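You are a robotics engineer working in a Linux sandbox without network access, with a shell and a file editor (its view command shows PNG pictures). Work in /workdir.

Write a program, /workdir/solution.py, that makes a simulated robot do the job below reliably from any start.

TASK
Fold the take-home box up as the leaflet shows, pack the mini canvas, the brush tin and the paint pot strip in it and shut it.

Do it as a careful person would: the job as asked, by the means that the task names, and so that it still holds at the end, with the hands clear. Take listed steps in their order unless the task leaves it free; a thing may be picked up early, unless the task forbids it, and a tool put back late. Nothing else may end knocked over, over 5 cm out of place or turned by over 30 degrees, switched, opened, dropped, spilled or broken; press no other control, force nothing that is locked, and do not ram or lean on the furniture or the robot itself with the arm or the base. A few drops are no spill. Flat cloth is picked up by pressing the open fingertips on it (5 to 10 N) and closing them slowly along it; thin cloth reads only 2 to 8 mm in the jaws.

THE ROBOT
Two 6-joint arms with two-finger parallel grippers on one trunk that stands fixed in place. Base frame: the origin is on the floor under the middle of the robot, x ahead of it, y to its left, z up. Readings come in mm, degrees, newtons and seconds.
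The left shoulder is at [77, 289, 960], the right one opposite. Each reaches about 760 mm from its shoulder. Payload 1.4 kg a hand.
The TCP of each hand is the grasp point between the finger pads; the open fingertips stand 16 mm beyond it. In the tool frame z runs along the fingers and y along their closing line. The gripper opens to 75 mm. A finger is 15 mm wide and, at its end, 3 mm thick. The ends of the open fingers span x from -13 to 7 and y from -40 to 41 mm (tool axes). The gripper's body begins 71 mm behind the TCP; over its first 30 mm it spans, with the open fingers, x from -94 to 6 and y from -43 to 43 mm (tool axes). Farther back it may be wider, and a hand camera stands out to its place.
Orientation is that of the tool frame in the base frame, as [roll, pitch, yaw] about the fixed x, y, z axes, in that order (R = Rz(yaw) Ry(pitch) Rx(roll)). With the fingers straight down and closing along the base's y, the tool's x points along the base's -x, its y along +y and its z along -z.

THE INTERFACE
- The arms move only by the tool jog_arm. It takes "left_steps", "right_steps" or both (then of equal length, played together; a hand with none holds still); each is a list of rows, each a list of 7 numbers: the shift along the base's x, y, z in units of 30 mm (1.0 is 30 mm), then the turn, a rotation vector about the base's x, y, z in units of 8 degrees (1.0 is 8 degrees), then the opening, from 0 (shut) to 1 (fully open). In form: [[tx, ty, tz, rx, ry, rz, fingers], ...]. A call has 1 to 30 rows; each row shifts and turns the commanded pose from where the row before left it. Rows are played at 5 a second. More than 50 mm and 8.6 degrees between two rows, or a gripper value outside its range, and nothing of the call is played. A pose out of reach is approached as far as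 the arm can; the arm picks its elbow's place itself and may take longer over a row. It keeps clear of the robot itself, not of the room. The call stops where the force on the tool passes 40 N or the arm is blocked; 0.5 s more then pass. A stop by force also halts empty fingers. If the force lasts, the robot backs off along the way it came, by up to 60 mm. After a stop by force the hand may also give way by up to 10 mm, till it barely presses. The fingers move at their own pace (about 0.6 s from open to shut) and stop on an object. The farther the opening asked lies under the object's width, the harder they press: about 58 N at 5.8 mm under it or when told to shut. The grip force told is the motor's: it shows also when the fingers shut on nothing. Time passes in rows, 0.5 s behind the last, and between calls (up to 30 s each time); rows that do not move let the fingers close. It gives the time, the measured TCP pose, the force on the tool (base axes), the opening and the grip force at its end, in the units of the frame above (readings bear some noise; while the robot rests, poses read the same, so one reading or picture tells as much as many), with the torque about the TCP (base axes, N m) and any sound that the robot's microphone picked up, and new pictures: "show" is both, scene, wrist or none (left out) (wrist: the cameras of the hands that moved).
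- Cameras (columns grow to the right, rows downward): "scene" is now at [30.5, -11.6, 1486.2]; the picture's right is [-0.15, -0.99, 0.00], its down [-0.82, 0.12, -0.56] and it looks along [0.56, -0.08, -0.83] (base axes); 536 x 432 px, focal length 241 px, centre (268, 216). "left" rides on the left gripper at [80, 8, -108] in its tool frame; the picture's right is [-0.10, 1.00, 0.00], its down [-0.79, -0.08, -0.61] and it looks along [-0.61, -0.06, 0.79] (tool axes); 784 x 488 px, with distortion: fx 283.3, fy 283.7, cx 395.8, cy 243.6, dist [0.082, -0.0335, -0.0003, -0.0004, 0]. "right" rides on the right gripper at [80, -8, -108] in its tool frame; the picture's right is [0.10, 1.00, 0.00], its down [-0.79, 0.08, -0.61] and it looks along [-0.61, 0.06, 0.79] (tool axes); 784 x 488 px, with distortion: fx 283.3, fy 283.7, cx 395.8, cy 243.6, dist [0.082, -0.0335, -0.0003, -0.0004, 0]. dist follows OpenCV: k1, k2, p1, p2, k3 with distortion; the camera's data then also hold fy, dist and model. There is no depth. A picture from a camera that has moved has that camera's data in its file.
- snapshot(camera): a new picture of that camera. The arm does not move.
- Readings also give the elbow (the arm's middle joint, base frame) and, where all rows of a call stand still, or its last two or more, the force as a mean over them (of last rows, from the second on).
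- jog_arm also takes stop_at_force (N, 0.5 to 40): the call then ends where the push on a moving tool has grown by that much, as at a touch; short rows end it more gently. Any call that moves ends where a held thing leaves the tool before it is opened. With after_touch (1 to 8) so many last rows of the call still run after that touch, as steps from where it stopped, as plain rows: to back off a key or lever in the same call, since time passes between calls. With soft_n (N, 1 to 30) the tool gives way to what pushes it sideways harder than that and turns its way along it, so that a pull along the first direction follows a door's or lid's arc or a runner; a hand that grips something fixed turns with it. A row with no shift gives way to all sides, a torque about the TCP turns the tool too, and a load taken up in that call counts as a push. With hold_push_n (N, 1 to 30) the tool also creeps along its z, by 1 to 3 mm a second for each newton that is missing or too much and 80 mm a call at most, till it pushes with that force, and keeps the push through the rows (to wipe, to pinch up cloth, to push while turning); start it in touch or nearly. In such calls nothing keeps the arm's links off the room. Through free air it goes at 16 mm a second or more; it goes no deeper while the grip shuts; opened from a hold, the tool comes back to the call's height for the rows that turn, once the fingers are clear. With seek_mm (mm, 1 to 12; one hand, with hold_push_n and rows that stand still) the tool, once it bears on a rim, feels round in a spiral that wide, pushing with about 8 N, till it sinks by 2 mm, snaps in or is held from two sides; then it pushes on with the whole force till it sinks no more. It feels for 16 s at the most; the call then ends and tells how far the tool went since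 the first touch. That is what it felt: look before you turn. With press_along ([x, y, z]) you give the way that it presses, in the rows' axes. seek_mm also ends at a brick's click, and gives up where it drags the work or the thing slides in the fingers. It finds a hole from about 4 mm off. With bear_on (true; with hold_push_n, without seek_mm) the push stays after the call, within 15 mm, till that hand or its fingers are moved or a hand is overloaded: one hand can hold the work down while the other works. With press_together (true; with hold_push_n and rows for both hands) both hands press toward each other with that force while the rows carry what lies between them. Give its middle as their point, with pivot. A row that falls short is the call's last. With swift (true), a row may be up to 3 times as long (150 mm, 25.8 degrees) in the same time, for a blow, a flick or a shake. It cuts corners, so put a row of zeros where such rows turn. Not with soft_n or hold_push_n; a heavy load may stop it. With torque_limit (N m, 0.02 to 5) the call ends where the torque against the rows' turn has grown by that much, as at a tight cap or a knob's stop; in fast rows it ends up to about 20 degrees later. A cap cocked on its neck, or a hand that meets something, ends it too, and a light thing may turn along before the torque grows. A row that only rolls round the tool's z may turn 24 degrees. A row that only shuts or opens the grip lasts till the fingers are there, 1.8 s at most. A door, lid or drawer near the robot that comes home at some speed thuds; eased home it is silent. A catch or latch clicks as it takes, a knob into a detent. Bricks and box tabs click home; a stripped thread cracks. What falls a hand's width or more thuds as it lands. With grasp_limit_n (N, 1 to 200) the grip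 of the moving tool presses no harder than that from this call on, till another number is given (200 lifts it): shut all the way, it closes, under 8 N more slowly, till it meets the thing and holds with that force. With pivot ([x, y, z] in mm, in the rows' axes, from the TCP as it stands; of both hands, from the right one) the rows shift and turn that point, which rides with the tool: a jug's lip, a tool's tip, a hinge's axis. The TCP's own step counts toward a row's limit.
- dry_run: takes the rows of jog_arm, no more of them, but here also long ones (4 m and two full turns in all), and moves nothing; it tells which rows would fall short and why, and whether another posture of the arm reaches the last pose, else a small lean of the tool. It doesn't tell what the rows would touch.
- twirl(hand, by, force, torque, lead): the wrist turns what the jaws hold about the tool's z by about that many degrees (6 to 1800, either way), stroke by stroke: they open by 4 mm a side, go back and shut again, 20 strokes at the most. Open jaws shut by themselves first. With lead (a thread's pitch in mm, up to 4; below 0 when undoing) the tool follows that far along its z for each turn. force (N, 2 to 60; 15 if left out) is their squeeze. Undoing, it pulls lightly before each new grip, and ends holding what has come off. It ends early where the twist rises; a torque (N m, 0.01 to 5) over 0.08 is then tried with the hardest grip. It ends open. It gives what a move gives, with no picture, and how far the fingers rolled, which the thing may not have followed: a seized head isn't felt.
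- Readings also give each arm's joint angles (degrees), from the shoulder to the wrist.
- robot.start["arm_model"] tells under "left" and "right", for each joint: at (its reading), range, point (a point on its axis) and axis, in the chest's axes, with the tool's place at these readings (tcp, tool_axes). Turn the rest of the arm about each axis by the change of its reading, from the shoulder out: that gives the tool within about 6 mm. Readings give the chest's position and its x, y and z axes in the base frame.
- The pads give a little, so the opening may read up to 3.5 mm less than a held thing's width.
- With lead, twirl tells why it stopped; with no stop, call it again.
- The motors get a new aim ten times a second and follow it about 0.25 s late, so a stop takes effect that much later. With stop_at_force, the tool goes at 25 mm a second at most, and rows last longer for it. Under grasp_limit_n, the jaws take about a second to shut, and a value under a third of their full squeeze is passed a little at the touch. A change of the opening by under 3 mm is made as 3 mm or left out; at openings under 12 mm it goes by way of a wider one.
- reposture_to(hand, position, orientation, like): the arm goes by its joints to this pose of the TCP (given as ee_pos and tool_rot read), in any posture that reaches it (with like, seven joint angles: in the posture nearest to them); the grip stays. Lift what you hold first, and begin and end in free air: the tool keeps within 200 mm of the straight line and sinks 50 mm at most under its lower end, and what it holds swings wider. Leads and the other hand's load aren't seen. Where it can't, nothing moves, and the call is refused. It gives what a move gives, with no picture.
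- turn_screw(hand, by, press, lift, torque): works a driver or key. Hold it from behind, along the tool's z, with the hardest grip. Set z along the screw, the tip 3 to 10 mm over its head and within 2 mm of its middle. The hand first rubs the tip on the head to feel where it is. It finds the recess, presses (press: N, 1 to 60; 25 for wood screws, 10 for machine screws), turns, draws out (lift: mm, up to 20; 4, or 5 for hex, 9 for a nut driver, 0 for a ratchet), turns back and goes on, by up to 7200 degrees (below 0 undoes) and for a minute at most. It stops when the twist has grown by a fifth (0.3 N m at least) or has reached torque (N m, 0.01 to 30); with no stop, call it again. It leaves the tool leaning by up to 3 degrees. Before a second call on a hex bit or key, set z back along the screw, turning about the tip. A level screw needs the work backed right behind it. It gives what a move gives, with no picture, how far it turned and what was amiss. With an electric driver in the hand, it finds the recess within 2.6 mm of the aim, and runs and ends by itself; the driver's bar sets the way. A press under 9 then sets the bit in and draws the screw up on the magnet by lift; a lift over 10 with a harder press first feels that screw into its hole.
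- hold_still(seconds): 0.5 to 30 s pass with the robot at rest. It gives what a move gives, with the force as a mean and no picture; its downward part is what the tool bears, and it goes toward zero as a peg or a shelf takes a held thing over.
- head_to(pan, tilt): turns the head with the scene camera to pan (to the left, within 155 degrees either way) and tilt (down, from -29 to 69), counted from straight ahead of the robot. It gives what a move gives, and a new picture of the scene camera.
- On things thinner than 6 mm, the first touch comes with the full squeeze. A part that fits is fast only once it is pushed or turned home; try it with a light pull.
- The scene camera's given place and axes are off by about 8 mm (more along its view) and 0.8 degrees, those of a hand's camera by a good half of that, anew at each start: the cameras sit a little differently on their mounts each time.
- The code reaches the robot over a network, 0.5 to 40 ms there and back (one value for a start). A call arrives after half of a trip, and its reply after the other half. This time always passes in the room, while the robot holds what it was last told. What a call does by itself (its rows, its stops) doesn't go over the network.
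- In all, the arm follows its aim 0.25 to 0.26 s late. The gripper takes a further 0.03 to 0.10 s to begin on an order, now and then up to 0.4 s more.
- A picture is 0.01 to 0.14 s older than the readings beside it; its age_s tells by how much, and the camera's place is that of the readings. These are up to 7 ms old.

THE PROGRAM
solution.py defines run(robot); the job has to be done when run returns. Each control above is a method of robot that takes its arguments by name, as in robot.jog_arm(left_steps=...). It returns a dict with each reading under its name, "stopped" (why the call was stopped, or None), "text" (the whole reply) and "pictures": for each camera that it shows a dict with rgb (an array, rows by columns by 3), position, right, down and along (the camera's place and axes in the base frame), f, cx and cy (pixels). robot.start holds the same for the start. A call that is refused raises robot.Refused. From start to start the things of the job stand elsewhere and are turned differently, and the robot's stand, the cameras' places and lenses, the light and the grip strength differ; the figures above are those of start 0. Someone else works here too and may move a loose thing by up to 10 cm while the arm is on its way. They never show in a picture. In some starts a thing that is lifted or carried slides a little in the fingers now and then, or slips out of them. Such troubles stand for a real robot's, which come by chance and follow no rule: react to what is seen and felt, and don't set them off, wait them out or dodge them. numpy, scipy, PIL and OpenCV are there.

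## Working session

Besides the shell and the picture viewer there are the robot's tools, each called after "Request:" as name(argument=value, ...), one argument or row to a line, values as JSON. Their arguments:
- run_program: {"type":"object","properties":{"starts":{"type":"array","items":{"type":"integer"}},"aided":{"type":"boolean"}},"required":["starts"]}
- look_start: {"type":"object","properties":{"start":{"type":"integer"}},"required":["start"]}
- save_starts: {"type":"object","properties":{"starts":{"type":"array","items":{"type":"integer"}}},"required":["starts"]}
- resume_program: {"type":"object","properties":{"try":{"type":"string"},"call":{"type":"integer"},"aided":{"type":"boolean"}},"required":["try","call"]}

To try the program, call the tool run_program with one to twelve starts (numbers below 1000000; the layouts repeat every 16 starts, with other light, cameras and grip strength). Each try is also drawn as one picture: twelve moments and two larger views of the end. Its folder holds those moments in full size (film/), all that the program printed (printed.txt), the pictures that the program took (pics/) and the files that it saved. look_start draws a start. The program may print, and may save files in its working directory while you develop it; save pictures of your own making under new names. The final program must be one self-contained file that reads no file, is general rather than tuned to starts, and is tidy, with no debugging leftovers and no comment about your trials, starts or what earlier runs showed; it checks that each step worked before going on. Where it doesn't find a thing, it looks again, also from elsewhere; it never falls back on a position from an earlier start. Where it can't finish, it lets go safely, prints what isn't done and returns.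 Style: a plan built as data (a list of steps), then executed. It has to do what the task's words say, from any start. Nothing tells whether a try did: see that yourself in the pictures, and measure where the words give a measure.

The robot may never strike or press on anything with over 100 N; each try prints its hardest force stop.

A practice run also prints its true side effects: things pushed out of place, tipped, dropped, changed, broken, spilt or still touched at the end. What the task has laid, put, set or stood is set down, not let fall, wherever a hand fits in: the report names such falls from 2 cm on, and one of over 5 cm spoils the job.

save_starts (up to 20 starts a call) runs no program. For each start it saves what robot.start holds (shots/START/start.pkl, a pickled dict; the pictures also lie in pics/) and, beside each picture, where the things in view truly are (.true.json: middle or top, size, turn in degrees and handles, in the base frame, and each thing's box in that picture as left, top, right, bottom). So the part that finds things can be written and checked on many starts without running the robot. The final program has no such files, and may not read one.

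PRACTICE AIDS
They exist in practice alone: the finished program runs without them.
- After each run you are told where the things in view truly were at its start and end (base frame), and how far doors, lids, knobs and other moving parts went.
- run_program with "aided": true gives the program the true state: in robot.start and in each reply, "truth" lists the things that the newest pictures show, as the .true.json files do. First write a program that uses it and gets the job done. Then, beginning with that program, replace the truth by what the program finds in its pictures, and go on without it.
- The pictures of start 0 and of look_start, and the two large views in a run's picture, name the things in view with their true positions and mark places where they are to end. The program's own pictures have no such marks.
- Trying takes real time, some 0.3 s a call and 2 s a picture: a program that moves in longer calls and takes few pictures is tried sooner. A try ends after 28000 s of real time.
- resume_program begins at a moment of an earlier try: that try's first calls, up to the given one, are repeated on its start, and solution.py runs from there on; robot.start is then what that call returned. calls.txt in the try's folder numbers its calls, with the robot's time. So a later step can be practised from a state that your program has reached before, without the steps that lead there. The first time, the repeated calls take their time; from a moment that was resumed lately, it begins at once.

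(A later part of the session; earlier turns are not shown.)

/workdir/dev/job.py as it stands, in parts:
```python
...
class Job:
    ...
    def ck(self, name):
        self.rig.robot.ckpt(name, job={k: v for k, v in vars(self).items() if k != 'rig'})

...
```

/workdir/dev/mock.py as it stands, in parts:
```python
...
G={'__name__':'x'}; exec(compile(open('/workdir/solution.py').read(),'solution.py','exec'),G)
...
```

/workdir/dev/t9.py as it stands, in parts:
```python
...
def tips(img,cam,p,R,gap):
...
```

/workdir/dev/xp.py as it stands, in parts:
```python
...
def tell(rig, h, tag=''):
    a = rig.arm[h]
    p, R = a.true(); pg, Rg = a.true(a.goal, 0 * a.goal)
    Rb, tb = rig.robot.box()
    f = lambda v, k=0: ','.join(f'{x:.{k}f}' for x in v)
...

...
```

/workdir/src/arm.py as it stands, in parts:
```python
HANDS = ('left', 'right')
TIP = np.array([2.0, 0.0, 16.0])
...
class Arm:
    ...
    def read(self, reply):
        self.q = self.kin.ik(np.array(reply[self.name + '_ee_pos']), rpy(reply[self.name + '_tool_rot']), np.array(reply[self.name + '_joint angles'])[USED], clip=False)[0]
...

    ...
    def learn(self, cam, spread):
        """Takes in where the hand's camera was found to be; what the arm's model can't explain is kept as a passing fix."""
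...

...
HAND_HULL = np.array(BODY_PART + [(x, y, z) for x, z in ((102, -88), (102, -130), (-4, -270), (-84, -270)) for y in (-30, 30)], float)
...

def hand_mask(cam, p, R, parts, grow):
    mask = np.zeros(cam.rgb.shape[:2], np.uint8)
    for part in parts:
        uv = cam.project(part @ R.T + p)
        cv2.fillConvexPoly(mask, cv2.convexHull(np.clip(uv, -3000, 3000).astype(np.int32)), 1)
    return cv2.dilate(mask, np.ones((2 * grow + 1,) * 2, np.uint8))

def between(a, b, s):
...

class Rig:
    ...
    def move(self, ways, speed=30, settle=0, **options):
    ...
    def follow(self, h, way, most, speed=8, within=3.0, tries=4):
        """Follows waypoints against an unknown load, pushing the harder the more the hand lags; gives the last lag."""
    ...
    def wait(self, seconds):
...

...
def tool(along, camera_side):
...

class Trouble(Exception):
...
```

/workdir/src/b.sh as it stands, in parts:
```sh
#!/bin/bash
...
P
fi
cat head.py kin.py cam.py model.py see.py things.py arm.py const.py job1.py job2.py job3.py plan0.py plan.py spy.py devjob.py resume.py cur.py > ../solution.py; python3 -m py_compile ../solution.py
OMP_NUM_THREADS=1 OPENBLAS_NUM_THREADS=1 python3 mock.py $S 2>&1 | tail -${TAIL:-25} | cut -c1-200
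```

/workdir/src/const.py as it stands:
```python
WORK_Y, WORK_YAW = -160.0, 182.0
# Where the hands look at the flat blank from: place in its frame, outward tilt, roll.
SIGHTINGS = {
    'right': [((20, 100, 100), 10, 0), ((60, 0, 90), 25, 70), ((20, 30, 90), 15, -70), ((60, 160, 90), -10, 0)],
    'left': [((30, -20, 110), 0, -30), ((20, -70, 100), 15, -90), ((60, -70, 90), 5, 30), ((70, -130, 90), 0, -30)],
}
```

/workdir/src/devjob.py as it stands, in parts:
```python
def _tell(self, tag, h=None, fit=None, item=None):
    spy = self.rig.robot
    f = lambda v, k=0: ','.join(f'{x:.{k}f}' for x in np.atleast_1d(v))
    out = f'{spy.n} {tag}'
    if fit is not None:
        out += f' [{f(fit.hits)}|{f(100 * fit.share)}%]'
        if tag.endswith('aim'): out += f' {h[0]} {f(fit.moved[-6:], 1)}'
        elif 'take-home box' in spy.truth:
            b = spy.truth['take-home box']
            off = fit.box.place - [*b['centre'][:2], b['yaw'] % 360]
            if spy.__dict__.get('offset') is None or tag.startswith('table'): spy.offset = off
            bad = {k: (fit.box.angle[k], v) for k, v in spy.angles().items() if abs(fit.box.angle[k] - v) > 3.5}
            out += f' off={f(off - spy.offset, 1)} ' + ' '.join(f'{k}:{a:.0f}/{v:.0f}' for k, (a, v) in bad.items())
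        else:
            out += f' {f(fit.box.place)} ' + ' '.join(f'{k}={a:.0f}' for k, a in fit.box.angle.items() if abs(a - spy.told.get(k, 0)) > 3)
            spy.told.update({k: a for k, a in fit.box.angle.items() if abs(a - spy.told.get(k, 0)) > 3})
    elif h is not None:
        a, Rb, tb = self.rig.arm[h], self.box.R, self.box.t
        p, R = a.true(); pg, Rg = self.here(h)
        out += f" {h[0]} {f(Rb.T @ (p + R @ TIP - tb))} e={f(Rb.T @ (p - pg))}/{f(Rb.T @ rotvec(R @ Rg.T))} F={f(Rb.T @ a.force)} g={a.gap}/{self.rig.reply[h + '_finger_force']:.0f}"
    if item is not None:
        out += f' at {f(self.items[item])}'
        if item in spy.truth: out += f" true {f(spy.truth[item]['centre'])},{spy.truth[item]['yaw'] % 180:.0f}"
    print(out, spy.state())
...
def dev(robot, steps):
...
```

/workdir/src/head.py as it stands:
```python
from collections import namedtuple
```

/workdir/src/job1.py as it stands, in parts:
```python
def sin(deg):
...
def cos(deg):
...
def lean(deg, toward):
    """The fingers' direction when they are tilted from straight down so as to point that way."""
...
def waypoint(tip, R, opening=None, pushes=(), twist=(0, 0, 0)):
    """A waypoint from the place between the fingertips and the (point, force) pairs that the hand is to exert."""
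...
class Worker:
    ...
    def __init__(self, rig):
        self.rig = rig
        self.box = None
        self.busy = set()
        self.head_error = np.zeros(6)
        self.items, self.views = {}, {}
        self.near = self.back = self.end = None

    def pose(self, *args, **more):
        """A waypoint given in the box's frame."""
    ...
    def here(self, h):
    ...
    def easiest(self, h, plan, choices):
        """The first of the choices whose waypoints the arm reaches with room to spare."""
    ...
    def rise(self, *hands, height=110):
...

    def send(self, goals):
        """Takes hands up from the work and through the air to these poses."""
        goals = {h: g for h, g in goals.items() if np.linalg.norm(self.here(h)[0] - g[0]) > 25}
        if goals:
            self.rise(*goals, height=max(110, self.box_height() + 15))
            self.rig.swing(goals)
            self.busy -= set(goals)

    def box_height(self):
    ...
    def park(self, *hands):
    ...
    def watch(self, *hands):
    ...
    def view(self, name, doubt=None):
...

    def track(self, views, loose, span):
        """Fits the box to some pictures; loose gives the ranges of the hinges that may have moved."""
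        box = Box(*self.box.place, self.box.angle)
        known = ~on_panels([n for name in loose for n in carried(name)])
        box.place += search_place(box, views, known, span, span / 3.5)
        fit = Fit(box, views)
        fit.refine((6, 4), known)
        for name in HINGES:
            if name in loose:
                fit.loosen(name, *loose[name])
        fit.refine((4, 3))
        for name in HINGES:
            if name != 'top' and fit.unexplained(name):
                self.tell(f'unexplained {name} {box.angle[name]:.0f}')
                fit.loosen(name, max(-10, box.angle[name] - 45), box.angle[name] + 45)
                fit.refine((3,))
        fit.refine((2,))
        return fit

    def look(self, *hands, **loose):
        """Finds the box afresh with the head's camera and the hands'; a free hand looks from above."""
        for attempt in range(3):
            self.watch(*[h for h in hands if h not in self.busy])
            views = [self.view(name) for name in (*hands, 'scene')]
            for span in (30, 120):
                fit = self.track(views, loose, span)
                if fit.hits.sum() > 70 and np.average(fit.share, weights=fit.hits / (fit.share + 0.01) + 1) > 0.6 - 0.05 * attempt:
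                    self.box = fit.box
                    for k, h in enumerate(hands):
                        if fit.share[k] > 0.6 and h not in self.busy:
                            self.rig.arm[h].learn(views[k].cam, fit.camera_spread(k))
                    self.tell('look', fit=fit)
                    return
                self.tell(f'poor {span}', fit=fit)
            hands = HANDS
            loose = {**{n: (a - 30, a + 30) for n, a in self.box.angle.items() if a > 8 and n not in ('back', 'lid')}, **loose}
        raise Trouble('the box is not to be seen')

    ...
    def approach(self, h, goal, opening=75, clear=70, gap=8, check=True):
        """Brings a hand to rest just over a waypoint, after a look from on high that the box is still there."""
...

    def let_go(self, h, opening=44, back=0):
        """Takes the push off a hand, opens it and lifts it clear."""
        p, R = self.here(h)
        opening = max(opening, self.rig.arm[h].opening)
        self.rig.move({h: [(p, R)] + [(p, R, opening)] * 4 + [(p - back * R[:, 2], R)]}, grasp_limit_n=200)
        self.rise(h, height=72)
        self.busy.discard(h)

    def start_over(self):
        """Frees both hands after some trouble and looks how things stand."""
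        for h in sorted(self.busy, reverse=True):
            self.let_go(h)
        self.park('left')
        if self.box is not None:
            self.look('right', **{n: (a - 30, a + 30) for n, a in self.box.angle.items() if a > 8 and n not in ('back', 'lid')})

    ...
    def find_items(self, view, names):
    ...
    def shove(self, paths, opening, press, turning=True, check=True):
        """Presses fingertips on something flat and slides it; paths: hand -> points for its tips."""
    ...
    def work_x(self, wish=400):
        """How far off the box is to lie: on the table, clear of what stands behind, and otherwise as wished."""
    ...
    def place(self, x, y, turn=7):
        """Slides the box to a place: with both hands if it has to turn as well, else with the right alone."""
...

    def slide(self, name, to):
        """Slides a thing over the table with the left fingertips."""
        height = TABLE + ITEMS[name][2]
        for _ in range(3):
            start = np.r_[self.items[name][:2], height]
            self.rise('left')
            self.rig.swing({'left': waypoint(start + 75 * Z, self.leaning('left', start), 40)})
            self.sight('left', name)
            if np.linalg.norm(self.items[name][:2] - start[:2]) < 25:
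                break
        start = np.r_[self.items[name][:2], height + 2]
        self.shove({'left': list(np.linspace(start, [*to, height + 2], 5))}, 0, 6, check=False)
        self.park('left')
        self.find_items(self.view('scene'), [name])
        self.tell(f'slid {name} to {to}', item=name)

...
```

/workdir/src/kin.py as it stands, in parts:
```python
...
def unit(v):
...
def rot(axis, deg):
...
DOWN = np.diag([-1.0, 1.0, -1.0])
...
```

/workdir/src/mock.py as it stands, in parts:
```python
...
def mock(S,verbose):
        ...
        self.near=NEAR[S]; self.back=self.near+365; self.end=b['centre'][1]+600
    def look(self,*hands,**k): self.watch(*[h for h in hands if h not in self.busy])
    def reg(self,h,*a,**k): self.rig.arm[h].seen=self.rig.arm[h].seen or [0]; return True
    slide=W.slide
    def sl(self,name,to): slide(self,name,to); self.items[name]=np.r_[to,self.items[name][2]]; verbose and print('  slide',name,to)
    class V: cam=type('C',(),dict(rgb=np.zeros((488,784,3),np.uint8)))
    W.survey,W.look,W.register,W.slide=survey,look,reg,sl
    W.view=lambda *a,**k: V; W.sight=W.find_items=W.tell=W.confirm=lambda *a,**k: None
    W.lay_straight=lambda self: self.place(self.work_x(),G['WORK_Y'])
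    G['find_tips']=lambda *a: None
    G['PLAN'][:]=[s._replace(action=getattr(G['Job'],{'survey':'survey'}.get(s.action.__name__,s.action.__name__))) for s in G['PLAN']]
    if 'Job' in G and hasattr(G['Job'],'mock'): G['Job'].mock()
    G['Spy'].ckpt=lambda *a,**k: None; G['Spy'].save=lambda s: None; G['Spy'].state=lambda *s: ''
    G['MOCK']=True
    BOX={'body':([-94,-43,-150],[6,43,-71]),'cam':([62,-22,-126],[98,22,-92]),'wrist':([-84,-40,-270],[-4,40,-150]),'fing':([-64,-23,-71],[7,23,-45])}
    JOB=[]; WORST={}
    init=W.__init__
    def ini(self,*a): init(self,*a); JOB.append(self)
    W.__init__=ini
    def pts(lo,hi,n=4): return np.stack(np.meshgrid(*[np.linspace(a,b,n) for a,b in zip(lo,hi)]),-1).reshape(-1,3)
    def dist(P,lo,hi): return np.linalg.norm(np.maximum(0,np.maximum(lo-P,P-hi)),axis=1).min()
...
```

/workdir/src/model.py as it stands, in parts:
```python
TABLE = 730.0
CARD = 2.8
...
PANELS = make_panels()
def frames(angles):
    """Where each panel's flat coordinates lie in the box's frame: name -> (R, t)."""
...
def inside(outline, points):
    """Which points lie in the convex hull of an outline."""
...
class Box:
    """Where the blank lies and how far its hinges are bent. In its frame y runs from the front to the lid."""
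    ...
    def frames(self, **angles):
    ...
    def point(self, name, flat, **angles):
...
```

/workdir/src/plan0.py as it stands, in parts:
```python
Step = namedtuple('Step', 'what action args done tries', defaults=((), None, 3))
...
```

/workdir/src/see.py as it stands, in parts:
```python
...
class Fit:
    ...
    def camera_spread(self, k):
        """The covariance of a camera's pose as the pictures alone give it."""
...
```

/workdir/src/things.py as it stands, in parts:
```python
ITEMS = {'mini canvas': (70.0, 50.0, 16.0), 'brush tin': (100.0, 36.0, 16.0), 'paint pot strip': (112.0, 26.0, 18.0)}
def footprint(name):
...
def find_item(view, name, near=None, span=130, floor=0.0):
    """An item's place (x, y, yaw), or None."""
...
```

```bash
cd /workdir/src; cat >> const.py <<'E'
PACK_Y = -90.0
# Panels that are creased against the table: middle of the hinge, way out from it, width, best x for the box.
FLAPS = {
    'sideN': ((86.4, 0), (1, 0), 53.3, 405), 'sideF': ((-86.4, 0), (-1, 0), 53.3, 375),
    'wingN': ((82.5, 215), (1, 0), 43.5, 405), 'wingF': ((-82.5, 215), (-1, 0), 43.5, 375),
    'flap': ((0, 316), (0, 1), 45.0, 385),
}
PRESS, ROLL_TORQUE, PINCH, SQUEEZE, PULL = 20.0, 250.0, 22, 9, 5.0
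# Where the things go in the box (x in its frame).
SLOTS = {'brush tin': 13.0, 'mini canvas': -39.0, 'paint pot strip': 53.0}
# Ways to grip a thing, the plainest first: askew to it, pitched along it, rolled, the hand's way round.
GRIPS = sorted(product((0, 15, -15, 30, -30, 45, -45), (0, 8, -8, 15, -15, 22, -22, 30, -30, 37, -37), (0, 8, -8), (0, 180)),
               key=lambda g: 0.7 * abs(g[0]) + abs(g[1]) + 2 * abs(g[2]))
E
echo "from itertools import product" >> head.py
cat > job2.py <<'E'

def overbend(rest):
    """How far a crease has to be bent so that it springs back to this angle."""
    return 22 + (rest - 6) / 0.61

class Folder(Handler):
    """Folds the blank into an open tub."""

    def roller(self, name, R0):
        """Waypoints for a hand with one fingertip on the card, d inside a crease, tilted about that tip."""
        hinge, out = (np.array([*v, 0.0]) for v in FLAPS[name][:2])
        axis, corner = np.cross(out, Z), 5 * abs(R0[2, 0])

        def at(d, tilt, gap, opening, press, twist=0.0, pull=0.0):
            inner = hinge - d * out + (CARD + corner * cos(tilt) + 2.5 * max(sin(tilt), 0)) * Z
            Q = rot(axis, tilt)
            return self.pose(inner + Q @ out * gap / 2, Q @ R0, opening, [(inner, -press * Z - pull * out)], axis * twist)
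        return at

    def pinch_plan(self, name, aim, tilt, R0):
        """Pinches a flat panel between its crease and its edge and tips it up."""
        at, w = self.roller(name, R0), FLAPS[name][2]

        def shut(gap, *rest):
            return at((gap - w) / 2 + 1, -3.5, gap, *rest)

        land = [shut(w + 13, w + 13, 0), shut(w + 13, w + 13, 10, -250), shut(w + 4, w + 3, 10, -250), shut(w + 4, None, PRESS, -500)]
        land += [shut(w + 1.5, w - 7, PRESS, -500)] * 5
        turn = [at(1, t, w + 1, w - 7, np.interp(t, [15, 40], [PRESS, 14]), min(420, 40 + 20 * t), 4) for t in np.linspace(3, tilt, int(tilt / 6) + 1)]
        back = [at(1, tilt, w + 1, w + 6, 8), at(3, tilt * 0.7, w + 8, 75, 3), at(8, 10, 75, 75, 0)]
        return land, turn, back, tilt + 3

    def roll_plan(self, name, aim, tilt, R0):
        """One fingertip holds the card down inside the crease while the other finger rolls the raised panel over."""
        at, w, start = self.roller(name, R0), FLAPS[name][2], self.box.angle[name]
        d = min(w - 5, 64 - w * cos(start))
        height = min(w * sin(start), w * sin(66) - d * sin(tilt))

        def rolled(phi):
            turn = np.degrees(np.arcsin((height + d * sin(phi)) / w))
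            return phi + turn, min(75, w * cos(turn) + d * cos(phi) + 1.4 * sin(turn))

        first = rolled(0)[1]
        land = [at(d, 0, 75, 75, 0), at(d, 0, 75, 75, PRESS)] + [at(d, 0, first, first - 4, PRESS, 0, PULL / 2)] * 5
        turn = []
        for phi in np.linspace(4, tilt, 10):
            angle, gap = rolled(phi)
            turn.append(at(d, phi, gap, gap - 4, PRESS, np.clip(60 + 15 * (angle - start), 0, ROLL_TORQUE), PULL))
        if angle - tilt > 45:
            angle = max(angle, min(aim, tilt + 90 + np.degrees(np.arcsin(max(0, d * cos(tilt) - 4) / w))))
            over = angle - tilt - 90
            last = d * cos(tilt) - w * sin(over) + 1.4 if over < 0 else (1.4 + d * sin(angle) + 3.3 * cos(angle)) / cos(over)
            turn += [at(d, tilt, g, g - 3, PRESS, ROLL_TORQUE, PULL * min(1, g / 25)) for g in np.linspace(gap, last, int((gap - last) / 3.2) + 1)[1:]]
            gap = last
        back = [at(d, tilt - (tilt - 10) * s, gap + (75 - gap) * s, gap + (75 - gap) * s, 10 - 7 * s, 200 - 200 * s) for s in np.linspace(0, 1, 8)[1:]]
        return land, turn, back + [at(d, 5, 75, 75, 0)], angle

    def crease(self, name, rest):
        """One stroke of the right hand that bends a side, a wing or the flap farther up."""
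        self.free_hands('right')
        self.park('left')
        self.place(self.work_x(FLAPS[name][3]), WORK_Y)
        h, out, flat = 'right', [*FLAPS[name][1], 0], self.box.angle[name] < 15
        aim = min(overbend(rest), 137 if name.startswith('side') else 166)
        plan, slants, tilts = (self.pinch_plan, [0], (56, 50, 44, 40, 35)) if flat else (self.roll_plan, [0, 15, -15, 28, -28], (44, 40, 35, 30, 25))
        options = []
        for tilt, slant, side in product(tilts, slants, (1, -1)):
            land, turn, back, angle = plan(name, aim, tilt, rot(out, slant) @ tool(-Z, side * np.cross(out, Z)))
            slack = self.rig.arm[h].slack([land[0], turn[-1]])
            options.append((min(angle, aim) - abs(angle - aim) / 9 - tilt / 4 - abs(slant) / 3 + min(slack, 8) - 200 * (slack < 2), land, turn, back, angle, tilt, slant, side))
        _, land, turn, back, *chosen = max(options, key=lambda option: option[0])
        self.tell(f'stroke {name} from {self.box.angle[name]:.0f}: {np.round(chosen)}')
        self.approach(h, land[0], land[0][2], gap=5)
        went = self.rig.move({h: land}, speed=6, grasp_limit_n=PINCH if flat else SQUEEZE) and self.rig.move({h: turn}, speed=20)
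        self.tell('top', h)
        self.rig.wait(4)
        if went and self.rig.move({h: back}, speed=15, grasp_limit_n=200):
            self.lift_off(h)
        else:
            self.let_go(h, self.rig.arm[h].gap + 15, back=40)
        self.look(h, **{name: (0, 110)})

    def hold(self, h, at, tilt, press):
        """Presses the flat card down with the shut fingers, leaning away from the other hand."""
        tip, toward = np.array([*at, CARD + 1]), 1 if h == 'left' else -1
        R = self.easiest(h, lambda R: [self.pose(tip, R)], [rot(Y, k) @ tool(lean(t, (0, toward)), X) for t in (tilt, tilt + 10) for k in (0, 10, 20, 30)])
        self.approach(h, self.pose(tip, R), 0, clear=80)
        self.rig.move({h: [self.pose(tip, R), self.pose(tip, R, None, [(tip, -press * Z)])]}, speed=5)
        self.tell('hold', h)

    def steady(self, x):
        """The left hand grips a side wall of the tub near the front and holds the tub down by it."""
        h, tip = 'left', np.array([x, -60, 40.0])
        R = self.easiest(h, lambda R: [self.pose(tip, R)], [rot(Y, k) @ tool(lean(44, (0, 1)), -Y) for k in (0, 6, 12)])
        self.approach(h, self.pose(tip, R), 44, clear=72, gap=0)
        self.rig.move({h: [self.pose(tip, R, g) for g in CLOSING if g < 44]}, grasp_limit_n=20)
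        self.rig.move({h: [self.pose(tip, R, None, [(tip, -8 * Z)])]}, grasp_limit_n=20)
        self.tell('steady', h)

    def secure(self, x):
        """Has the left hand hold the box, on the side that x tells."""
        formed = self.box.angle['front'] > 70
        if 'left' not in self.busy or self.held != (x, formed):
            self.park('right')
            self.free_hands()
            if formed:
                self.steady(86.4 * x)
            else:
                self.hold('left', (55 * x, -188), 42, 18)
            self.held = (x, formed)

    def tuck(self, name, rest):
        """Grips an ear from above and turns it inward, far enough that it springs back to its place."""
        h, sx, sy, side = 'right', (1 if name[-1] == 'N' else -1), (1 if name[0] == 'b' else -1), 'side' + name[-1]
        self.secure(-sx if sy < 0 or self.box.angle['front'] > 70 else 1)
        start, aim = self.box.angle[name], overbend(rest) - 3

        def at(angle, grip, opening=0, torque=0):
            facing, tilt, ahead = grip
            Q, t = frames({side: 89, name: max(angle, ahead)})[name]
            tip = Q @ [sx * 117, sy * (128 + 10 * facing), CARD / 2] + t
            R = Q @ tool([-sx * cos(tilt), sy * sin(tilt), 0], facing * sy * Y)
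            return self.pose(tip, R, opening, twist=torque * sx * sy * Z)

        grips = [(facing, tilt, ahead) for tilt in (0, -12, 12) for ahead in (0, 12, 24) for facing in (-1, 1)]
        grip = self.easiest(h, lambda g: [at(a, g) for a in np.linspace(start, aim, 5)], grips)
        self.approach(h, at(start, grip), 70, clear=72, gap=0)
        self.rig.move({h: [at(start, grip, g) for g in CLOSING]}, grasp_limit_n=200)
        self.tell(f'grip {grip}', h)
        if self.holds(h, CARD) and self.rig.move({h: [at(a, grip, 0, min(170, 8 * (a - start))) for a in np.linspace(start, aim, 20)]}, speed=10, settle=1):
            self.tell('top', h)
            self.rig.wait(3)
            self.rig.move({h: [at(a, grip) for a in np.linspace(aim, rest, 6)]}, speed=15)
        self.let_go(h, 26)
        self.look(h, **{name: (-10, 120)})

    def prop(self):
        """The right hand lifts the blank by a side wall, so that the left fingers can go under the end of the front."""
        def at(side, facing, opening, raised=0):
            S = rot(X, -raised)
            tip = self.box.point(side, [FLAPS[side][1][0] * 116, 10, CARD / 2], **{side: 88})
            return self.pose(S @ (tip - 361 * Y) + 361 * Y, S @ tool(-Z, facing * Y), opening)

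        grip = self.easiest('right', lambda g: [at(*g, 0)], list(product(('sideN', 'sideF'), (1, -1))))
        under = [self.pose([18, y, 14], tool(lean(58, (0, 1)), X)) for y in (-228, -183)]
        self.approach('left', under[0], 0, clear=50, gap=2)
        self.approach('right', at(*grip, 50), 50, clear=72, gap=0)
        self.rig.move({'right': [at(*grip, g) for g in CLOSING if g < 50]}, grasp_limit_n=200)
        if not (self.holds('right', CARD) and self.rig.move({'right': [at(*grip, 0, 3.5)]}, speed=8, settle=1)):
            raise Trouble('the blank does not come up')
        self.tell('lifted', 'right')
        self.rig.move({'left': under[1:]}, speed=8, settle=1)
        self.tell('under', 'left')
        self.rig.move({'right': [at(*grip, 0, 2.5)]}, speed=8)
        self.let_go('right', 30)

    def bend_top(self):
        """Creases the wall top, with the front wall held flat."""
        h, R = 'left', tool(lean(58, (0, 1)), X)

        def lift(top):
            Q, t = frames({'top': top})['inner']
            flat = np.array([18, -186, 0.0])
            local = flat + finger_points(0) @ R.T @ Q
            tip = Q @ (flat - local[inside(PANELS['inner'][3], local), 2].max() * Z) + t
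            return self.pose(np.maximum(tip, [-999, -999, 12]), R, 0)

        self.free_hands()
        self.park(h)
        self.place(self.work_x(385), WORK_Y)
        self.prop()
        self.look('right', front=(-5, 25), top=(-5, 30), inner=(-5, 25))
        self.hold('right', (22, -124), 14, 18)
        self.rig.follow(h, [lift(a) for a in np.linspace(28, 88, 7)], 10, tries=2)
        self.tell('up', h)
        self.rig.wait(3)
        self.rig.move({h: [lift(a) for a in (70, 50, 30)]}, speed=15)
        self.let_go('right', 0)
        self.look('right', front=(-5, 25), top=(0, 90), inner=(-5, 25))

    def raise_front(self):
        """The left fingers push the front wall upright while the right hand holds the bottom down."""
        h, R = 'left', tool(lean(58, (0, 1)), X)

        def lift(front, out):
            return self.pose(np.maximum(self.box.point('front', [18, -91.6 - out, -4], front=front), [-99, -999, 9]), R, 0)

        self.hold('right', (18, 20), 22, 22)
        if h not in self.busy:
            self.approach(h, lift(0, 100), 0, clear=90, gap=4)
        path = ((0, 68), (4, 62), (9, 58), (15, 54), (24, 50), (34, 48), (45, 46), (56, 45), (67, 45), (77, 45), (84, 45), (90, 45))
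        self.rig.follow(h, [lift(*point) for point in path], 10, tries=2)
        self.tell('up', h)

    def roll_front(self):
        """Raises the front wall and rolls the wall top and the inner wall over the ears."""
        h, rest, upright = 'left', self.box.angle['top'] + self.box.angle['inner'], tool(-Z, X)

        def span(curl, opened=1.0, push=0, brace=0):
            top = min(curl, 92)
            upper = self.box.point('inner', [18, -187, -1], front=90, top=top, inner=curl - top)
            lower = self.box.point('front', [18, -np.interp(curl, [100, 135, 180], [136, 120, 112]), -1], front=90)
            Q, gap = rot(X, np.clip(np.degrees(np.arctan2(*(upper - lower)[:0:-1])), 0, 58)), opened * np.linalg.norm(upper - lower)
            return self.pose(lower + gap / 2 * Q @ Y, Q @ upright, gap, [(upper, push * unit([0, -0.42, -0.9])), (lower, brace * Y)])

        self.raise_front()
        self.ck('u')  # DEV
        self.rig.move({h: [span(rest, s, 0, 3) for s in (0.2, 0.4, 0.6, 0.8, 1)]}, speed=8)
        self.tell('open', h, peek=True)
        for curl, push, brace in ((60, 1, 3), (75, 3, 2), (90, 5, 1), (100, 9, 0), (110, 12, 0), (120, 12, 0), (130, 9, 0), (145, 6, 0), (160, 4, 0), (170, 3, 0), (180, 3, 0)):
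            self.rig.move({h: [span(max(curl, rest), 1, push, brace)] * 4}, speed=8)
            self.tell(f'curl {curl}', h, peek=True)
        self.rig.move({h: [self.pose([18, -83, 28], upright, 26)] * 4 + [self.pose([18, -82, 12], upright, 26)]}, speed=6, settle=1)
        self.tell('low', h, peek=True)
        for gap in (22, 18, 14, 10, 0):
            self.rig.move({h: [self.pose([18, -86, 9], upright, gap)] * 6})
        self.tell('shut', h, peek=True)
        self.let_go(h, 40)
        self.let_go('right', 0)
        self.park(h)
        self.look_at_front()

    def look_at_front(self):
        self.look('right', guesses=[dict(front=90, top=72, inner=106, sideN=89, sideF=89, fearN=90, fearF=90), dict(front=25, top=70, inner=10)],
                  front=(0, 95), top=(30, 110), inner=(0, 110))

    def click(self):
        """Squeezes the double wall at its foot and presses on its top with the palm, so that the tabs go into their slots."""
        h = 'right'

        def at(z, tilt, opening, press=0):
            R, tip = tool(lean(tilt, (1, 0)), X), np.array([45, -88, z])
            return self.pose(tip, R, opening, [(tip + R @ [-82, 0, -76], -press * Z)])

        self.approach(h, at(60, 5, 30), 30, clear=80, gap=0)
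        self.rig.move({h: [at(8, 5, 30)]}, speed=8, settle=1)
        self.rig.move({h: [at(8, 5, 0)] * 10}, grasp_limit_n=9)
        self.tell('shut', h, peek=True)
        for tilt, opening, press in ((12, 0, 0), (16, 0, 4), (19, 0, 10), (22, 0, 16), (22, 0, 22), (22, 0, 28), (22, 14, 28), (22, 20, 28), (22, 30, 28)):
            self.rig.move({h: [at(8, tilt, opening, press)] * 5}, speed=8)
            self.tell(f'a{tilt} g{opening} F{press}', h, peek=True)
        self.rig.move({h: [at(8, 22, 30), at(40, 10, 30)]}, speed=8, grasp_limit_n=200)
        self.lift_off(h)
        self.look_at_front()
E
cat > job3.py <<'E'

class Job(Folder):
    """Packs the tub and shuts its lid."""

    def packed(self, name):
        """Whether a thing lies in the tub, clear of where the wings and the flap will come."""
        x, y, yaw = self.items[name]
        corners = ((np.c_[footprint(name), np.zeros(4)] @ rot(Z, yaw).T + [x, y, TABLE] - self.box.t) @ self.box.R)[:, :2]
        return np.abs(corners[:, 0]).max() < 75 and -70 < corners[:, 1].min() and corners[:, 1].max() < 88

    def pack(self, name):
        """Lays a thing in its slot; if neither hand can do it in one go, the left one brings it nearer first."""
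        self.free_hands()
        x, y, _ = self.box.t + self.box.R @ [SLOTS[name], 14, 0]
        slot = [(x, y, self.box.place[2] + turn) for turn in (90, 270)]
        for _ in range(4):
            if any(self.carry(h, name, slot) for h in ('right', 'left')):
                return
            stage = np.array([max(self.near + 70, 330), self.box.place[1] + 175])
            self.shift(name, self.free_spot(name, stage, stage[1]), self.rig.arm['right'].kin.point[0][:2])
        raise Trouble(f'no hand gets the {name} into the box')

    def raise_lid(self):
        """Grips the flap and lifts the lid by it, which creases the back wall."""
        h, start = 'right', self.box.angle['back']

        def at(back, slant, opening=0, pull=0.0):
            Q, t = self.box.frames(back=back)['flap']
            tip = Q @ [0, 342, CARD / 2] + t
            return self.pose(tip, rot(X, -0.08 * back) @ Q @ tool([-sin(slant), -cos(slant), 0], X), opening, [(tip, pull * Q[:, 1])])

        self.secure(1)
        slant = self.easiest(h, lambda k: [at(a, k) for a in np.linspace(start, 88, 5)], (25, 35, 15, 45))
        self.approach(h, at(start, slant, 40), 40, clear=66, gap=0)
        self.rig.move({h: [at(start, slant, g) for g in CLOSING if g < 40]}, grasp_limit_n=200)
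        self.tell('grip', h)
        if self.holds(h, CARD) and self.rig.move({h: [at(a, slant, 0, min(2, a / 10)) for a in np.linspace(start, 88, 14)]}, speed=12, settle=1):
            self.tell('up', h, peek=True)
            self.rig.wait(3)
            self.rig.move({h: [at(a, slant) for a in np.linspace(88, 40, 8)]}, speed=15)
            self.box.angle['back'] = 36
        self.let_go(h, 30, back=30)
        self.park(h)
        self.let_go('left')
        self.look('left', back=(0, 60), lid=(-8, 15))

    def lid_pose(self, back, lid, push=0.0, brace=0.0, away=0.0):
        """One finger against the lid's outer face; the other comes to lie behind the back wall as the lid shuts."""
        total = back + lid
        Q, t = frames({'back': back, 'lid': lid})['lid']
        if total < 90:
            front = Q @ [0, 316, -2.5 - away] + t - 45 * Z
        else:
            front = Q @ [0, 144.4 + np.interp(total, [90, 115, 140, 158, 180], [126, 120, 70, 66, 72]), -2.5 - away] + t
        tilt = np.interp(total, [90, 140, 158, 180], [22, 38, 32.6, 12])
        rear = front + 75 * np.array([0, cos(tilt), -sin(tilt)])
        R = rot(X, -tilt) @ rot(Y, np.interp(total, [60, 130], [25, 0])) @ tool(-Z, X)
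        return self.pose((front + rear) / 2, R, 75, [(front, push * Q[:, 2]), (rear, -brace * Y)])

    def paddle(self, y, slope=45, push=0.0):
        """The edges of the open left fingers as an upright face over the front wall."""
        return self.pose([0, y, 64], tool(lean(slope, (0, 1)), -Y), 75, [(np.array([0, y, 75]), push * Y)])

    def swing_lid(self):
        """The left fingers hold the tub down by its front wall while the right hand pushes the back wall upright and the lid over."""
        R, tip = tool(lean(58, (0, 1)), -Y), np.array([0, -80, 54.0])
        self.approach('left', self.pose(tip + 6 * Z, R), 75, clear=80, gap=4)
        self.rig.move({'left': [self.pose(tip, R), self.pose(tip, R, None, [(np.array([0, -88, 56]), -12 * Z)])]}, speed=6)
        self.tell('block', 'left')
        back, lid = self.box.angle['back'], self.box.angle['lid']
        way = [*np.linspace((back, lid), (90, max(lid, 15)), 7), *np.linspace((90, max(lid, 15)), (90, 52), 7)[1:]]
        behind = max(0, self.box.point('flap', [0, 361, 0])[1] - self.box.point('flap', [0, 316, 0])[1]) + 18
        p, R = self.lid_pose(back, lid)[:2]
        self.approach('right', (p + self.box.R @ Y * behind, R), 75, clear=self.box_height() + 10, gap=0)
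        for b, l in way:
            if not self.rig.move({'right': [self.lid_pose(b, l, np.interp(b + l, [back + lid, 115], [0, 2.5]))] * 2}, speed=10):
                raise Trouble('the lid does not swing over')
        self.tell('over', 'right', peek=True)

    def shut_lid(self):
        """Brings the lid down while the left fingers turn its flap in behind the front wall."""
        h = 'right'
        self.free_hands()
        self.swing_lid()
        self.ck('l')  # DEV
        self.rig.move({'left': [self.paddle(-84, 58), self.paddle(-125, 45), self.paddle(-122, 36)]}, speed=12, settle=1)
        self.rig.move({h: [self.lid_pose(90, 60, 3), self.lid_pose(90, 68, 3, 1)]}, speed=8, settle=1)
        self.tell('low', h, peek=True)
        for y, slope in ((-112, 36), (-104, 38), (-95, 41), (-86, 44), (-80, 45)):
            self.rig.follow('left', [self.paddle(y, slope)], 6, speed=6, tries=2)
            self.tell(f'y{y}', 'left', peek=True)
        for lid, push in ((72, 5), (76, 6), (80, 8), (84, 9)):
            self.rig.move({h: [self.lid_pose(90, lid, push, 2)] * 3}, speed=6)
            self.tell(f'lid{lid}', h, peek=True)
        self.rig.move({'left': [self.paddle(-92), self.paddle(-130)], h: [self.lid_pose(90, 86, 8)]}, speed=6)
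        for push in (10, 16):
            self.rig.move({h: [self.lid_pose(90, 91, push)] * 4}, speed=8)
            self.tell(f'F{push}', h, peek=True)
        self.rig.wait(3)
        self.rig.move({h: [self.lid_pose(90, 90), self.lid_pose(90, 90, away=70)]}, speed=8)
        self.box.angle.update(back=89, lid=92, flap=88, bearN=90, bearF=90)
        self.park(*HANDS)
        self.rig.wait(10)
        self.look('left', guesses=[dict(back=60, lid=30, flap=50)], back=(30, 92), lid=(0, 96))

    def bent(self, **least):
        return all(self.box.angle[name] > angle for name, angle in least.items())
E
python3 - <<'E'
s=open('job1.py').read()
i=s.index("    def slide(self, name, to):")
s=s[:i].rstrip()+'''

class Handler(Worker):
    """Moves the things that are to be packed."""

    def in_tub(self, place):
        return self.box.angle['front'] > 70 and np.abs((np.r_[place[:2], TABLE] - self.box.t) @ self.box.R).max() < 86

    def grasp(self, name, place, grip, opening=None, raised=0.0, press=0.0):
        """A waypoint with the fingers on either side of a thing."""
        skew, pitch, roll, flip = grip
        R = rot(Z, place[2] + skew + flip) @ rot(Y, pitch) @ rot(X, roll) @ DOWN
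        height = CARD * self.in_tub(place) + 5.5 + 5 * abs(sin(pitch)) + ITEMS[name][1] / 2 * abs(sin(roll))
        tip = np.r_[place[:2], TABLE + height + raised] + (11 - height) * np.r_[R[:2, 2], 0]
        return waypoint(tip, R, opening, [(tip, -press * Z)])

    def span(self, name, place, grip):
        """How wide the fingers open for a grip."""
        return ITEMS[name][1] / cos(grip[0]) + 18 * abs(sin(grip[0])) / cos(grip[0]) + (10 if self.in_tub(place) else 22)

    def can_grasp(self, h, name, place, grip):
        """Whether a hand reaches a thing so, without meeting the tub's walls."""
        way, opening = [self.grasp(name, place, grip, raised=z) for z in (70, 0)], self.span(name, place, grip)
        points = (np.vstack([finger_points(opening) + TIP, HAND_HULL]) @ way[1][1].T + way[1][0] - self.box.t) @ self.box.R
        walls = np.abs(points[points[:, 2] < 56, :2] - [0, 3]).max(1) - (87 if self.in_tub(place) else 97)
        clear = (walls < 0).all() if self.in_tub(place) else (walls > 0).all() or self.box.angle['front'] < 70
        return opening <= 75 and clear and self.rig.arm[h].slack(way) > 3

    def find_grip(self, h, name, goals):
        """A grip for a thing and the first of the goals that it can be carried to with that grip, or None."""
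        start, fits = self.items[name], {}
        for goal, grip in product(goals, GRIPS):
            if grip not in fits:
                fits[grip] = self.can_grasp(h, name, start, grip)
            if fits[grip] and self.can_grasp(h, name, goal, (0, *grip[1:])):
                ends = self.grasp(name, start, grip, raised=68), self.grasp(name, goal, (0, *grip[1:]), raised=68)
                if self.rig.arm[h].slack([between(*ends, s) for s in np.linspace(0, 1, 7)]) > 2:
                    return grip, goal
        return None

    def sight(self, h, name, place, grip):
        """Finds a thing with a hand's camera, near where it is thought to be, or else anywhere."""
        p, R = self.grasp(name, place, grip, raised=70)[:2]
        self.send({h: (p, R, 75)}, within=0)
        found = find_item(self.view(h), name, place, 45 if self.in_tub(place) else 130, CARD * self.in_tub(place))
        self.tell(f'sight {name} {None if found is None else found - place}')
        if found is None:
            self.park(*HANDS)
            self.find_items(self.view('scene'), [name])
        else:
            self.items[name] = found + [0, 0, 180 * np.round((place[2] - found[2]) / 180)]
        return found is not None and (np.abs(self.items[name] - place) < [20, 20, 10]).all()

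    def carry(self, h, name, goals):
        """Picks a thing up and sets it down at the first of the goals that the hand can do; tells whether there was one."""
        for _ in range(4):
            found = self.find_grip(h, name, goals)
            if found is None:
                return False
            self.park(*set(HANDS) - {h})
            if any(self.in_tub(place) for place in (self.items[name], found[1])):
                self.look(h)
            if self.sight(h, name, self.items[name], found[0]):
                break
        else:
            raise Trouble(f'the {name} is not where it seems')
        (grip, goal), start = found, self.items[name]
        held, opening, over = (0, *grip[1:]), self.span(name, start, grip), 68 if self.in_tub(goal) else 26
        self.tell(f'carry {h} {grip} to {np.round(goal)}', item=name)
        self.busy.add(h)
        self.rig.move({h: [self.grasp(name, start, grip, opening, z) for z in (60, 22)]}, settle=1)
        self.rig.move({h: [self.grasp(name, start, grip)]}, speed=8, settle=1)
        self.rig.move({h: [self.grasp(name, start, grip, 0)] * 10}, grasp_limit_n=25)
        self.tell('grip', h)
        way = [self.grasp(name, start, grip, raised=over), self.grasp(name, goal, held, raised=over)]
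        went = self.holds(h, ITEMS[name][1]) and self.rig.move({h: way[:1]}, speed=12) and self.rig.move({h: way[1:]}, speed=20, settle=1)
        if went and self.holds(h, ITEMS[name][1]):
            self.rig.move({h: [self.grasp(name, goal, held, raised=6)]}, speed=10, settle=1)
            self.rig.move({h: [self.grasp(name, goal, held, press=2)] * 3}, speed=4)
            self.tell('down', h)
            self.items[name] = np.array(goal, float)
        self.let_go(h, self.rig.arm[h].gap + 8)
        self.sight(h, name, self.items[name], held)
        self.tell('left it', item=name)
        return True

    def shift(self, name, to, facing=None):
        """The left hand takes a thing to a place on the table, or as near to it as it can, if need be pointing it at something."""
        start, base = self.items[name], self.rig.arm['left'].kin.point[0][:2]
        first = start[2] if facing is None else np.degrees(np.arctan2(*(to - facing)[::-1]))
        yaws = first + np.array([0, 180, 25, 205, -25, 155, 50, 230, -50, 130, 90, 270])
        if not any(self.carry('left', name, [(*spot, yaw) for yaw in yaws]) for spot in np.linspace(to, start[:2], 4)[:3]):
            top = np.r_[start[:2], TABLE + ITEMS[name][2] + 2]
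            self.shove({'left': [top, top + np.r_[80 * unit(base - start[:2]), 0]]}, 0, 6, check=False)
            self.park('left')
            self.find_items(self.view('scene'), [name])

    def free_spot(self, name, wish, least_y):
        """The place nearest to the wish that is on the free part of the table and clear of the other things."""
        size = np.linalg.norm(ITEMS[name][:2]) / 2
        spots = np.mgrid[self.near + 70:self.back - 95:10, least_y:max(self.end - 75, least_y + 5):10].reshape(2, -1).T
        cost = np.linalg.norm(spots - wish, axis=1) + 2 * np.maximum(0, np.linalg.norm(spots - self.rig.arm['left'].kin.point[0][:2], axis=1) - 450)
        for other in set(self.items) - {name}:
            cost += 6 * np.maximum(0, size + np.linalg.norm(ITEMS[other][:2]) / 2 + 5 - np.linalg.norm(spots - self.items[other][:2], axis=1))
        return spots[cost.argmin()]

    def in_the_way(self):
        reach = {name: (footprint(name) @ rot(Z, yaw)[:2, :2].T)[:, 1].min() + y for name, (_, y, yaw) in self.items.items()}
        return sorted((name for name in reach if reach[name] < WORK_Y + 255), key=lambda name: -self.items[name][1])

    def make_room(self):
        """Takes the things that lie where the front is to be folded farther to the left."""
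        for name in self.in_the_way():
            self.shift(name, self.free_spot(name, self.items[name][:2], WORK_Y + 270 + np.linalg.norm(ITEMS[name][:2]) / 2))
'''
s=s.replace("        self.busy = set()\n","        self.busy, self.held = set(), None\n")
s=s.replace("def send(self, goals):","def send(self, goals, within=25):").replace("- g[0]) > 25}","- g[0]) > within}")
s=s.replace('''    def let_go(self, h, opening=44, back=0):
        """Takes the push off a hand, opens it and lifts it clear."""
        p, R = self.here(h)
        opening = max(opening, self.rig.arm[h].opening)
        self.rig.move({h: [(p, R)] + [(p, R, opening)] * 4 + [(p - back * R[:, 2], R)]}, grasp_limit_n=200)
        self.rise(h, height=72)
        self.busy.discard(h)
''','''    def holds(self, h, width):
        """Whether the fingers have shut on something of about this width."""
        return max(0.8, 0.6 * width - 2) < self.rig.arm[h].gap < 1.15 * width + 4

    def lift_off(self, h):
        self.rise(h, height=72)
        self.busy.discard(h)

    def let_go(self, h, opening=44, back=0):
        """Takes the push off a hand, opens it and lifts it clear."""
        p, R = self.here(h)
        opening = min(75, max(opening, self.rig.arm[h].opening))
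        self.rig.move({h: [(p, R)] + [(p, R, opening)] * 4 + [(p - back * R[:, 2], R)]}, grasp_limit_n=200)
        self.lift_off(h)

    def free_hands(self):
        for h in sorted(self.busy, reverse=True):
            self.let_go(h, self.rig.arm[h].gap + 15 if self.rig.arm[h].gap > 0.8 else 0)
''')
s=s.replace('''        for h in sorted(self.busy, reverse=True):
            self.let_go(h)
        self.park('left')''','''        self.free_hands()
        self.park('left')''')
s=s.replace('''    def track(self, views, loose, span):
        """Fits the box to some pictures; loose gives the ranges of the hinges that may have moved."""
        box = Box(*self.box.place, self.box.angle)
''','''    def track(self, views, loose, span, guess=()):
        """Fits the box to some pictures; loose gives the ranges of the hinges that may have moved."""
        box = Box(*self.box.place, {**self.box.angle, **dict(guess)})
''')
s=s.replace("    def look(self, *hands, **loose):","    def look(self, *hands, guesses=(), **loose):")
s=s.replace('''                fit = self.track(views, loose, span)
''','''                fits = [self.track(deepcopy(views), {}, span, guess) for guess in guesses] + [self.track(deepcopy(views), loose, span)]
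                fit = max(fits, key=lambda fit: fit.hits @ fit.share)
''')
s=s.replace("self.rig.arm[h].learn(views[k].cam, fit.camera_spread(k))\n                    self.tell('look'","self.rig.arm[h].learn(fit.views[k].cam, fit.camera_spread(k))\n                    self.tell('look'")
open('job1.py','w').write(s)
s=open('job2.py').read().replace("self.free_hands('right')","self.free_hands()")
open('job2.py','w').write(s)
s=open('arm.py').read()
s=s.replace('''def hand_mask(''','''def finger_points(gap):
    """Points on the fingers' outer edges, from the place between their tips."""
    return np.array([(x, s * (gap / 2 + np.interp(d, [0, 20, 61], [2.6, 6, 24])), -d) for d in range(0, 62, 2) for x in (5, -5 - d) for s in (1, -1)])

def hand_mask(''')
open('arm.py','w').write(s)
s=open('const.py').read()
s+="CLOSING = (60, 50, 40, 30, 22, 15, 8, 0, 0, 0, 0)\n"
open('const.py','w').write(s)
open('head.py','w').write("from collections import namedtuple\nfrom copy import deepcopy\nfrom itertools import product\n")
s=open('devjob.py').read()
s=s.replace("def _tell(self, tag, h=None, fit=None, item=None):\n    spy = self.rig.robot\n","def _tell(self, tag, h=None, fit=None, item=None, peek=False):\n    spy = self.rig.robot\n    if peek and spy.truth: spy.snapshot(camera=h)\n")
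open('devjob.py','w').write(s)
open('plan.py','w').write('''
def bending(what, action, name, rest, least, tries):
    return Step(what, action, (name, rest), lambda job: job.bent(**{name: least}), tries)

PLAN = [
    Step('find the blank and the things to pack', Job.survey),
    Step('find the hands', Job.find_hands),
    Step('make room', Job.make_room, done=lambda job: not job.in_the_way(), tries=4),
    Step('lay the blank straight', Job.lay_straight),
    Step('calibrate the left hand', Job.calibrate, ('left',)),
    Step('calibrate the right hand', Job.calibrate, ('right',)),
    bending('fold the far side up', Job.crease, 'sideF', 80, 70, 12),
    bending('fold the near side up', Job.crease, 'sideN', 80, 70, 12),
    bending('turn the near back ear in', Job.tuck, 'bearN', 95, 78, 4),
    bending('turn the far back ear in', Job.tuck, 'bearF', 95, 78, 4),
    bending('turn the far front ear in', Job.tuck, 'fearF', 84, 68, 4),
    bending('turn the near front ear in', Job.tuck, 'fearN', 82, 68, 4),
    Step('crease the wall top', Job.bend_top, done=lambda job: job.box.angle['top'] + job.box.angle['inner'] > 32, tries=4),
    Step('fold the front wall up and roll it over the ears', Job.roll_front, done=lambda job: job.bent(front=80, inner=75), tries=4),
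    Step('click the tabs into their slots', Job.click, done=lambda job: job.rig.clicks >= 2, tries=4),
    bending('fold the far wing in', Job.crease, 'wingF', 93, 85, 12),
    bending('fold the near wing in', Job.crease, 'wingN', 93, 85, 12),
    bending('fold the flap in', Job.crease, 'flap', 55, 38, 12),
    bending('keep the near back ear in', Job.tuck, 'bearN', 96, 88, 2),
    bending('keep the far back ear in', Job.tuck, 'bearF', 96, 88, 2),
    Step('bring the tub within reach of both hands', Job.present),
    *(Step(f'pack the {name}', Job.pack, (name,), lambda job, name=name: job.packed(name), 5) for name in SLOTS),
    Step('fold the back wall up', Job.raise_lid, done=lambda job: job.bent(back=18)),
    Step('shut the lid', Job.shut_lid, done=lambda job: job.box.angle['back'] + job.box.angle['lid'] > 174, tries=4),
]
''')
s=open('job3.py').read()
s=s.replace('''    def packed(self''','''    def present(self):
        self.free_hands()
        self.park('left')
        self.place(self.work_x(385), PACK_Y)
        self.park('right')
        self.find_items(self.view('scene'), ITEMS)

    def packed(self''')
open('job3.py','w').write(s)

s=open('mock.py').read()
a=s.index("    def look(self,*hands,**k)"); b=s.index("    G['find_tips']=")
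s=s[:a]+'''    def look(self,*hands,guesses=(),**k): self.watch(*[h for h in hands if h not in self.busy])
    def reg(self,h,*a,**k): self.rig.arm[h].seen=self.rig.arm[h].seen or [0]; return True
    class V: cam=type('C',(),dict(rgb=np.zeros((488,784,3),np.uint8)))
    W.survey,W.look,W.register=survey,look,reg
    W.view=lambda *a,**k: V; W.find_items=W.confirm=lambda *a,**k: None; W.holds=lambda *a: True
    W.tell=lambda self,tag,*a,**k: verbose and tag.startswith(('carry','stroke')) and print('  ',tag)
    G['Rig'].picture=lambda *a: V.cam
    G['find_item']=lambda view,name,near,*a: np.array(near,float)
    W.lay_straight=lambda self: self.place(self.work_x(),G['WORK_Y'])
    J=G['Job']
    def after(name,fn):
        f=getattr(J,name)
        def g(self,*a): f(self,*a); fn(self,*a)
        g.__name__=name; setattr(J,name,g)
    def cr(self,n,rest): a=self.box.angle; a[n]=27 if a[n]<15 else min(rest,78 if n[0]=='s' else 93) if a[n]>40 or n=='flap' else 45
    after('crease',cr)
    after('tuck',lambda self,n,rest: self.box.angle.update({n:rest-(12 if self.box.angle['front']<70 else 0)}))
    after('bend_top',lambda self: self.box.angle.update(top=46))
    after('raise_front',lambda self: self.box.angle.update(front=90))
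    after('roll_front',lambda self: self.box.angle.update(front=90,top=90,inner=90,sideN=90,sideF=90,fearN=90,fearF=90))
    after('click',lambda self: setattr(self.rig,'clicks',2))
'''+s[b:]
s=s.replace("    if 'Job' in G and hasattr(G['Job'],'mock'): G['Job'].mock()\n","")
open('mock.py','w').write(s)
E
S="3 0" V=1 TAIL=150 ./b.sh - <<'E'
def run(robot): dev(robot, PLAN)
E
```

```text
== find the blank and the things to pack t=0
== find the hands t=0
== make room t=0
   carry left (0, 15, 0, 180) to [ 295.  167. -134.]
== lay the blank straight t=0
== calibrate the left hand t=0
== calibrate the right hand t=0
== fold the far side up t=0
   stroke sideF from 0: [59 56  0  1]
   stroke sideF from 27: [86. 44.  0.  1.]
   stroke sideF from 45: [137.  25.   0.   1.]
== fold the near side up t=0
   stroke sideN from 0: [47 44  0 -1]
   stroke sideN from 27: [81. 40.  0. -1.]
   stroke sideN from 45: [137.  25.   0.  -1.]
== turn the near back ear in t=0
== turn the far back ear in t=0
== turn the far front ear in t=0
  near: turn the far front ear in [('r cam other-body', 5)]
== turn the near front ear in t=0
== crease the wall top t=0
== fold the front wall up and roll it over  t=0
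  near: fold the front wall up and r [('l fing inner', 6), ('l body inner', 7)]
== click the tabs into their slots t=0
  near: click the tabs into their sl [('r fing fearF', 6), ('r fing front', 6), ('r fing inner', 6)]
== fold the far wing in t=0
   stroke wingF from 0: [59 56  0  1]
   stroke wingF from 27: [153.  44.   0.   1.]
   stroke wingF from 45: [161.  44.   0.   1.]
== fold the near wing in t=0
   stroke wingN from 0: [53 50  0 -1]
   stroke wingN from 27: [151.  40.   0.   1.]
   stroke wingN from 45: [160.  40.   0.  -1.]
== fold the flap in t=0
   stroke flap from 0: [59 56  0  1]
   stroke flap from 27: [102.  30.   0.   1.]
  near: fold the flap in [('r body wingF', 6)]
== keep the near back ear in t=0
== keep the far back ear in t=0
== bring the tub within reach of both hands t=0
== pack the brush tin t=0
   carry left (0, -8, 0, 0) to [ 371. -103.  267.]
== pack the mini canvas t=0
   carry left (0, -15, 8, 180) to [ 423. -106.  447.]
== pack the paint pot strip t=0
   carry right (15, -15, 8, 180) to [ 331. -101.  267.]
== fold the back wall up t=0
   tight right 1 0
== shut the lid t=0
  near: shut the lid [('r fing flap', 6)]
mock 3: sim 1073s cpu 22.8s
== find the blank and the things to pack t=0
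== find the hands t=0
== make room t=0
   carry left (0, 0, 8, 0) to [594. 167. -96.]
Traceback (most recent call last):
  File "solution.py", line 1801, in dev
    perform(job, step)
    ~~~~~~~^^^^^^^^^^^
  File "solution.py", line 1662, in perform
    raise Trouble(trouble)
x.Trouble: it did not come out right
FAILED make room: Trouble('it did not come out right')
mock 0: sim 97s cpu 53.0s
```

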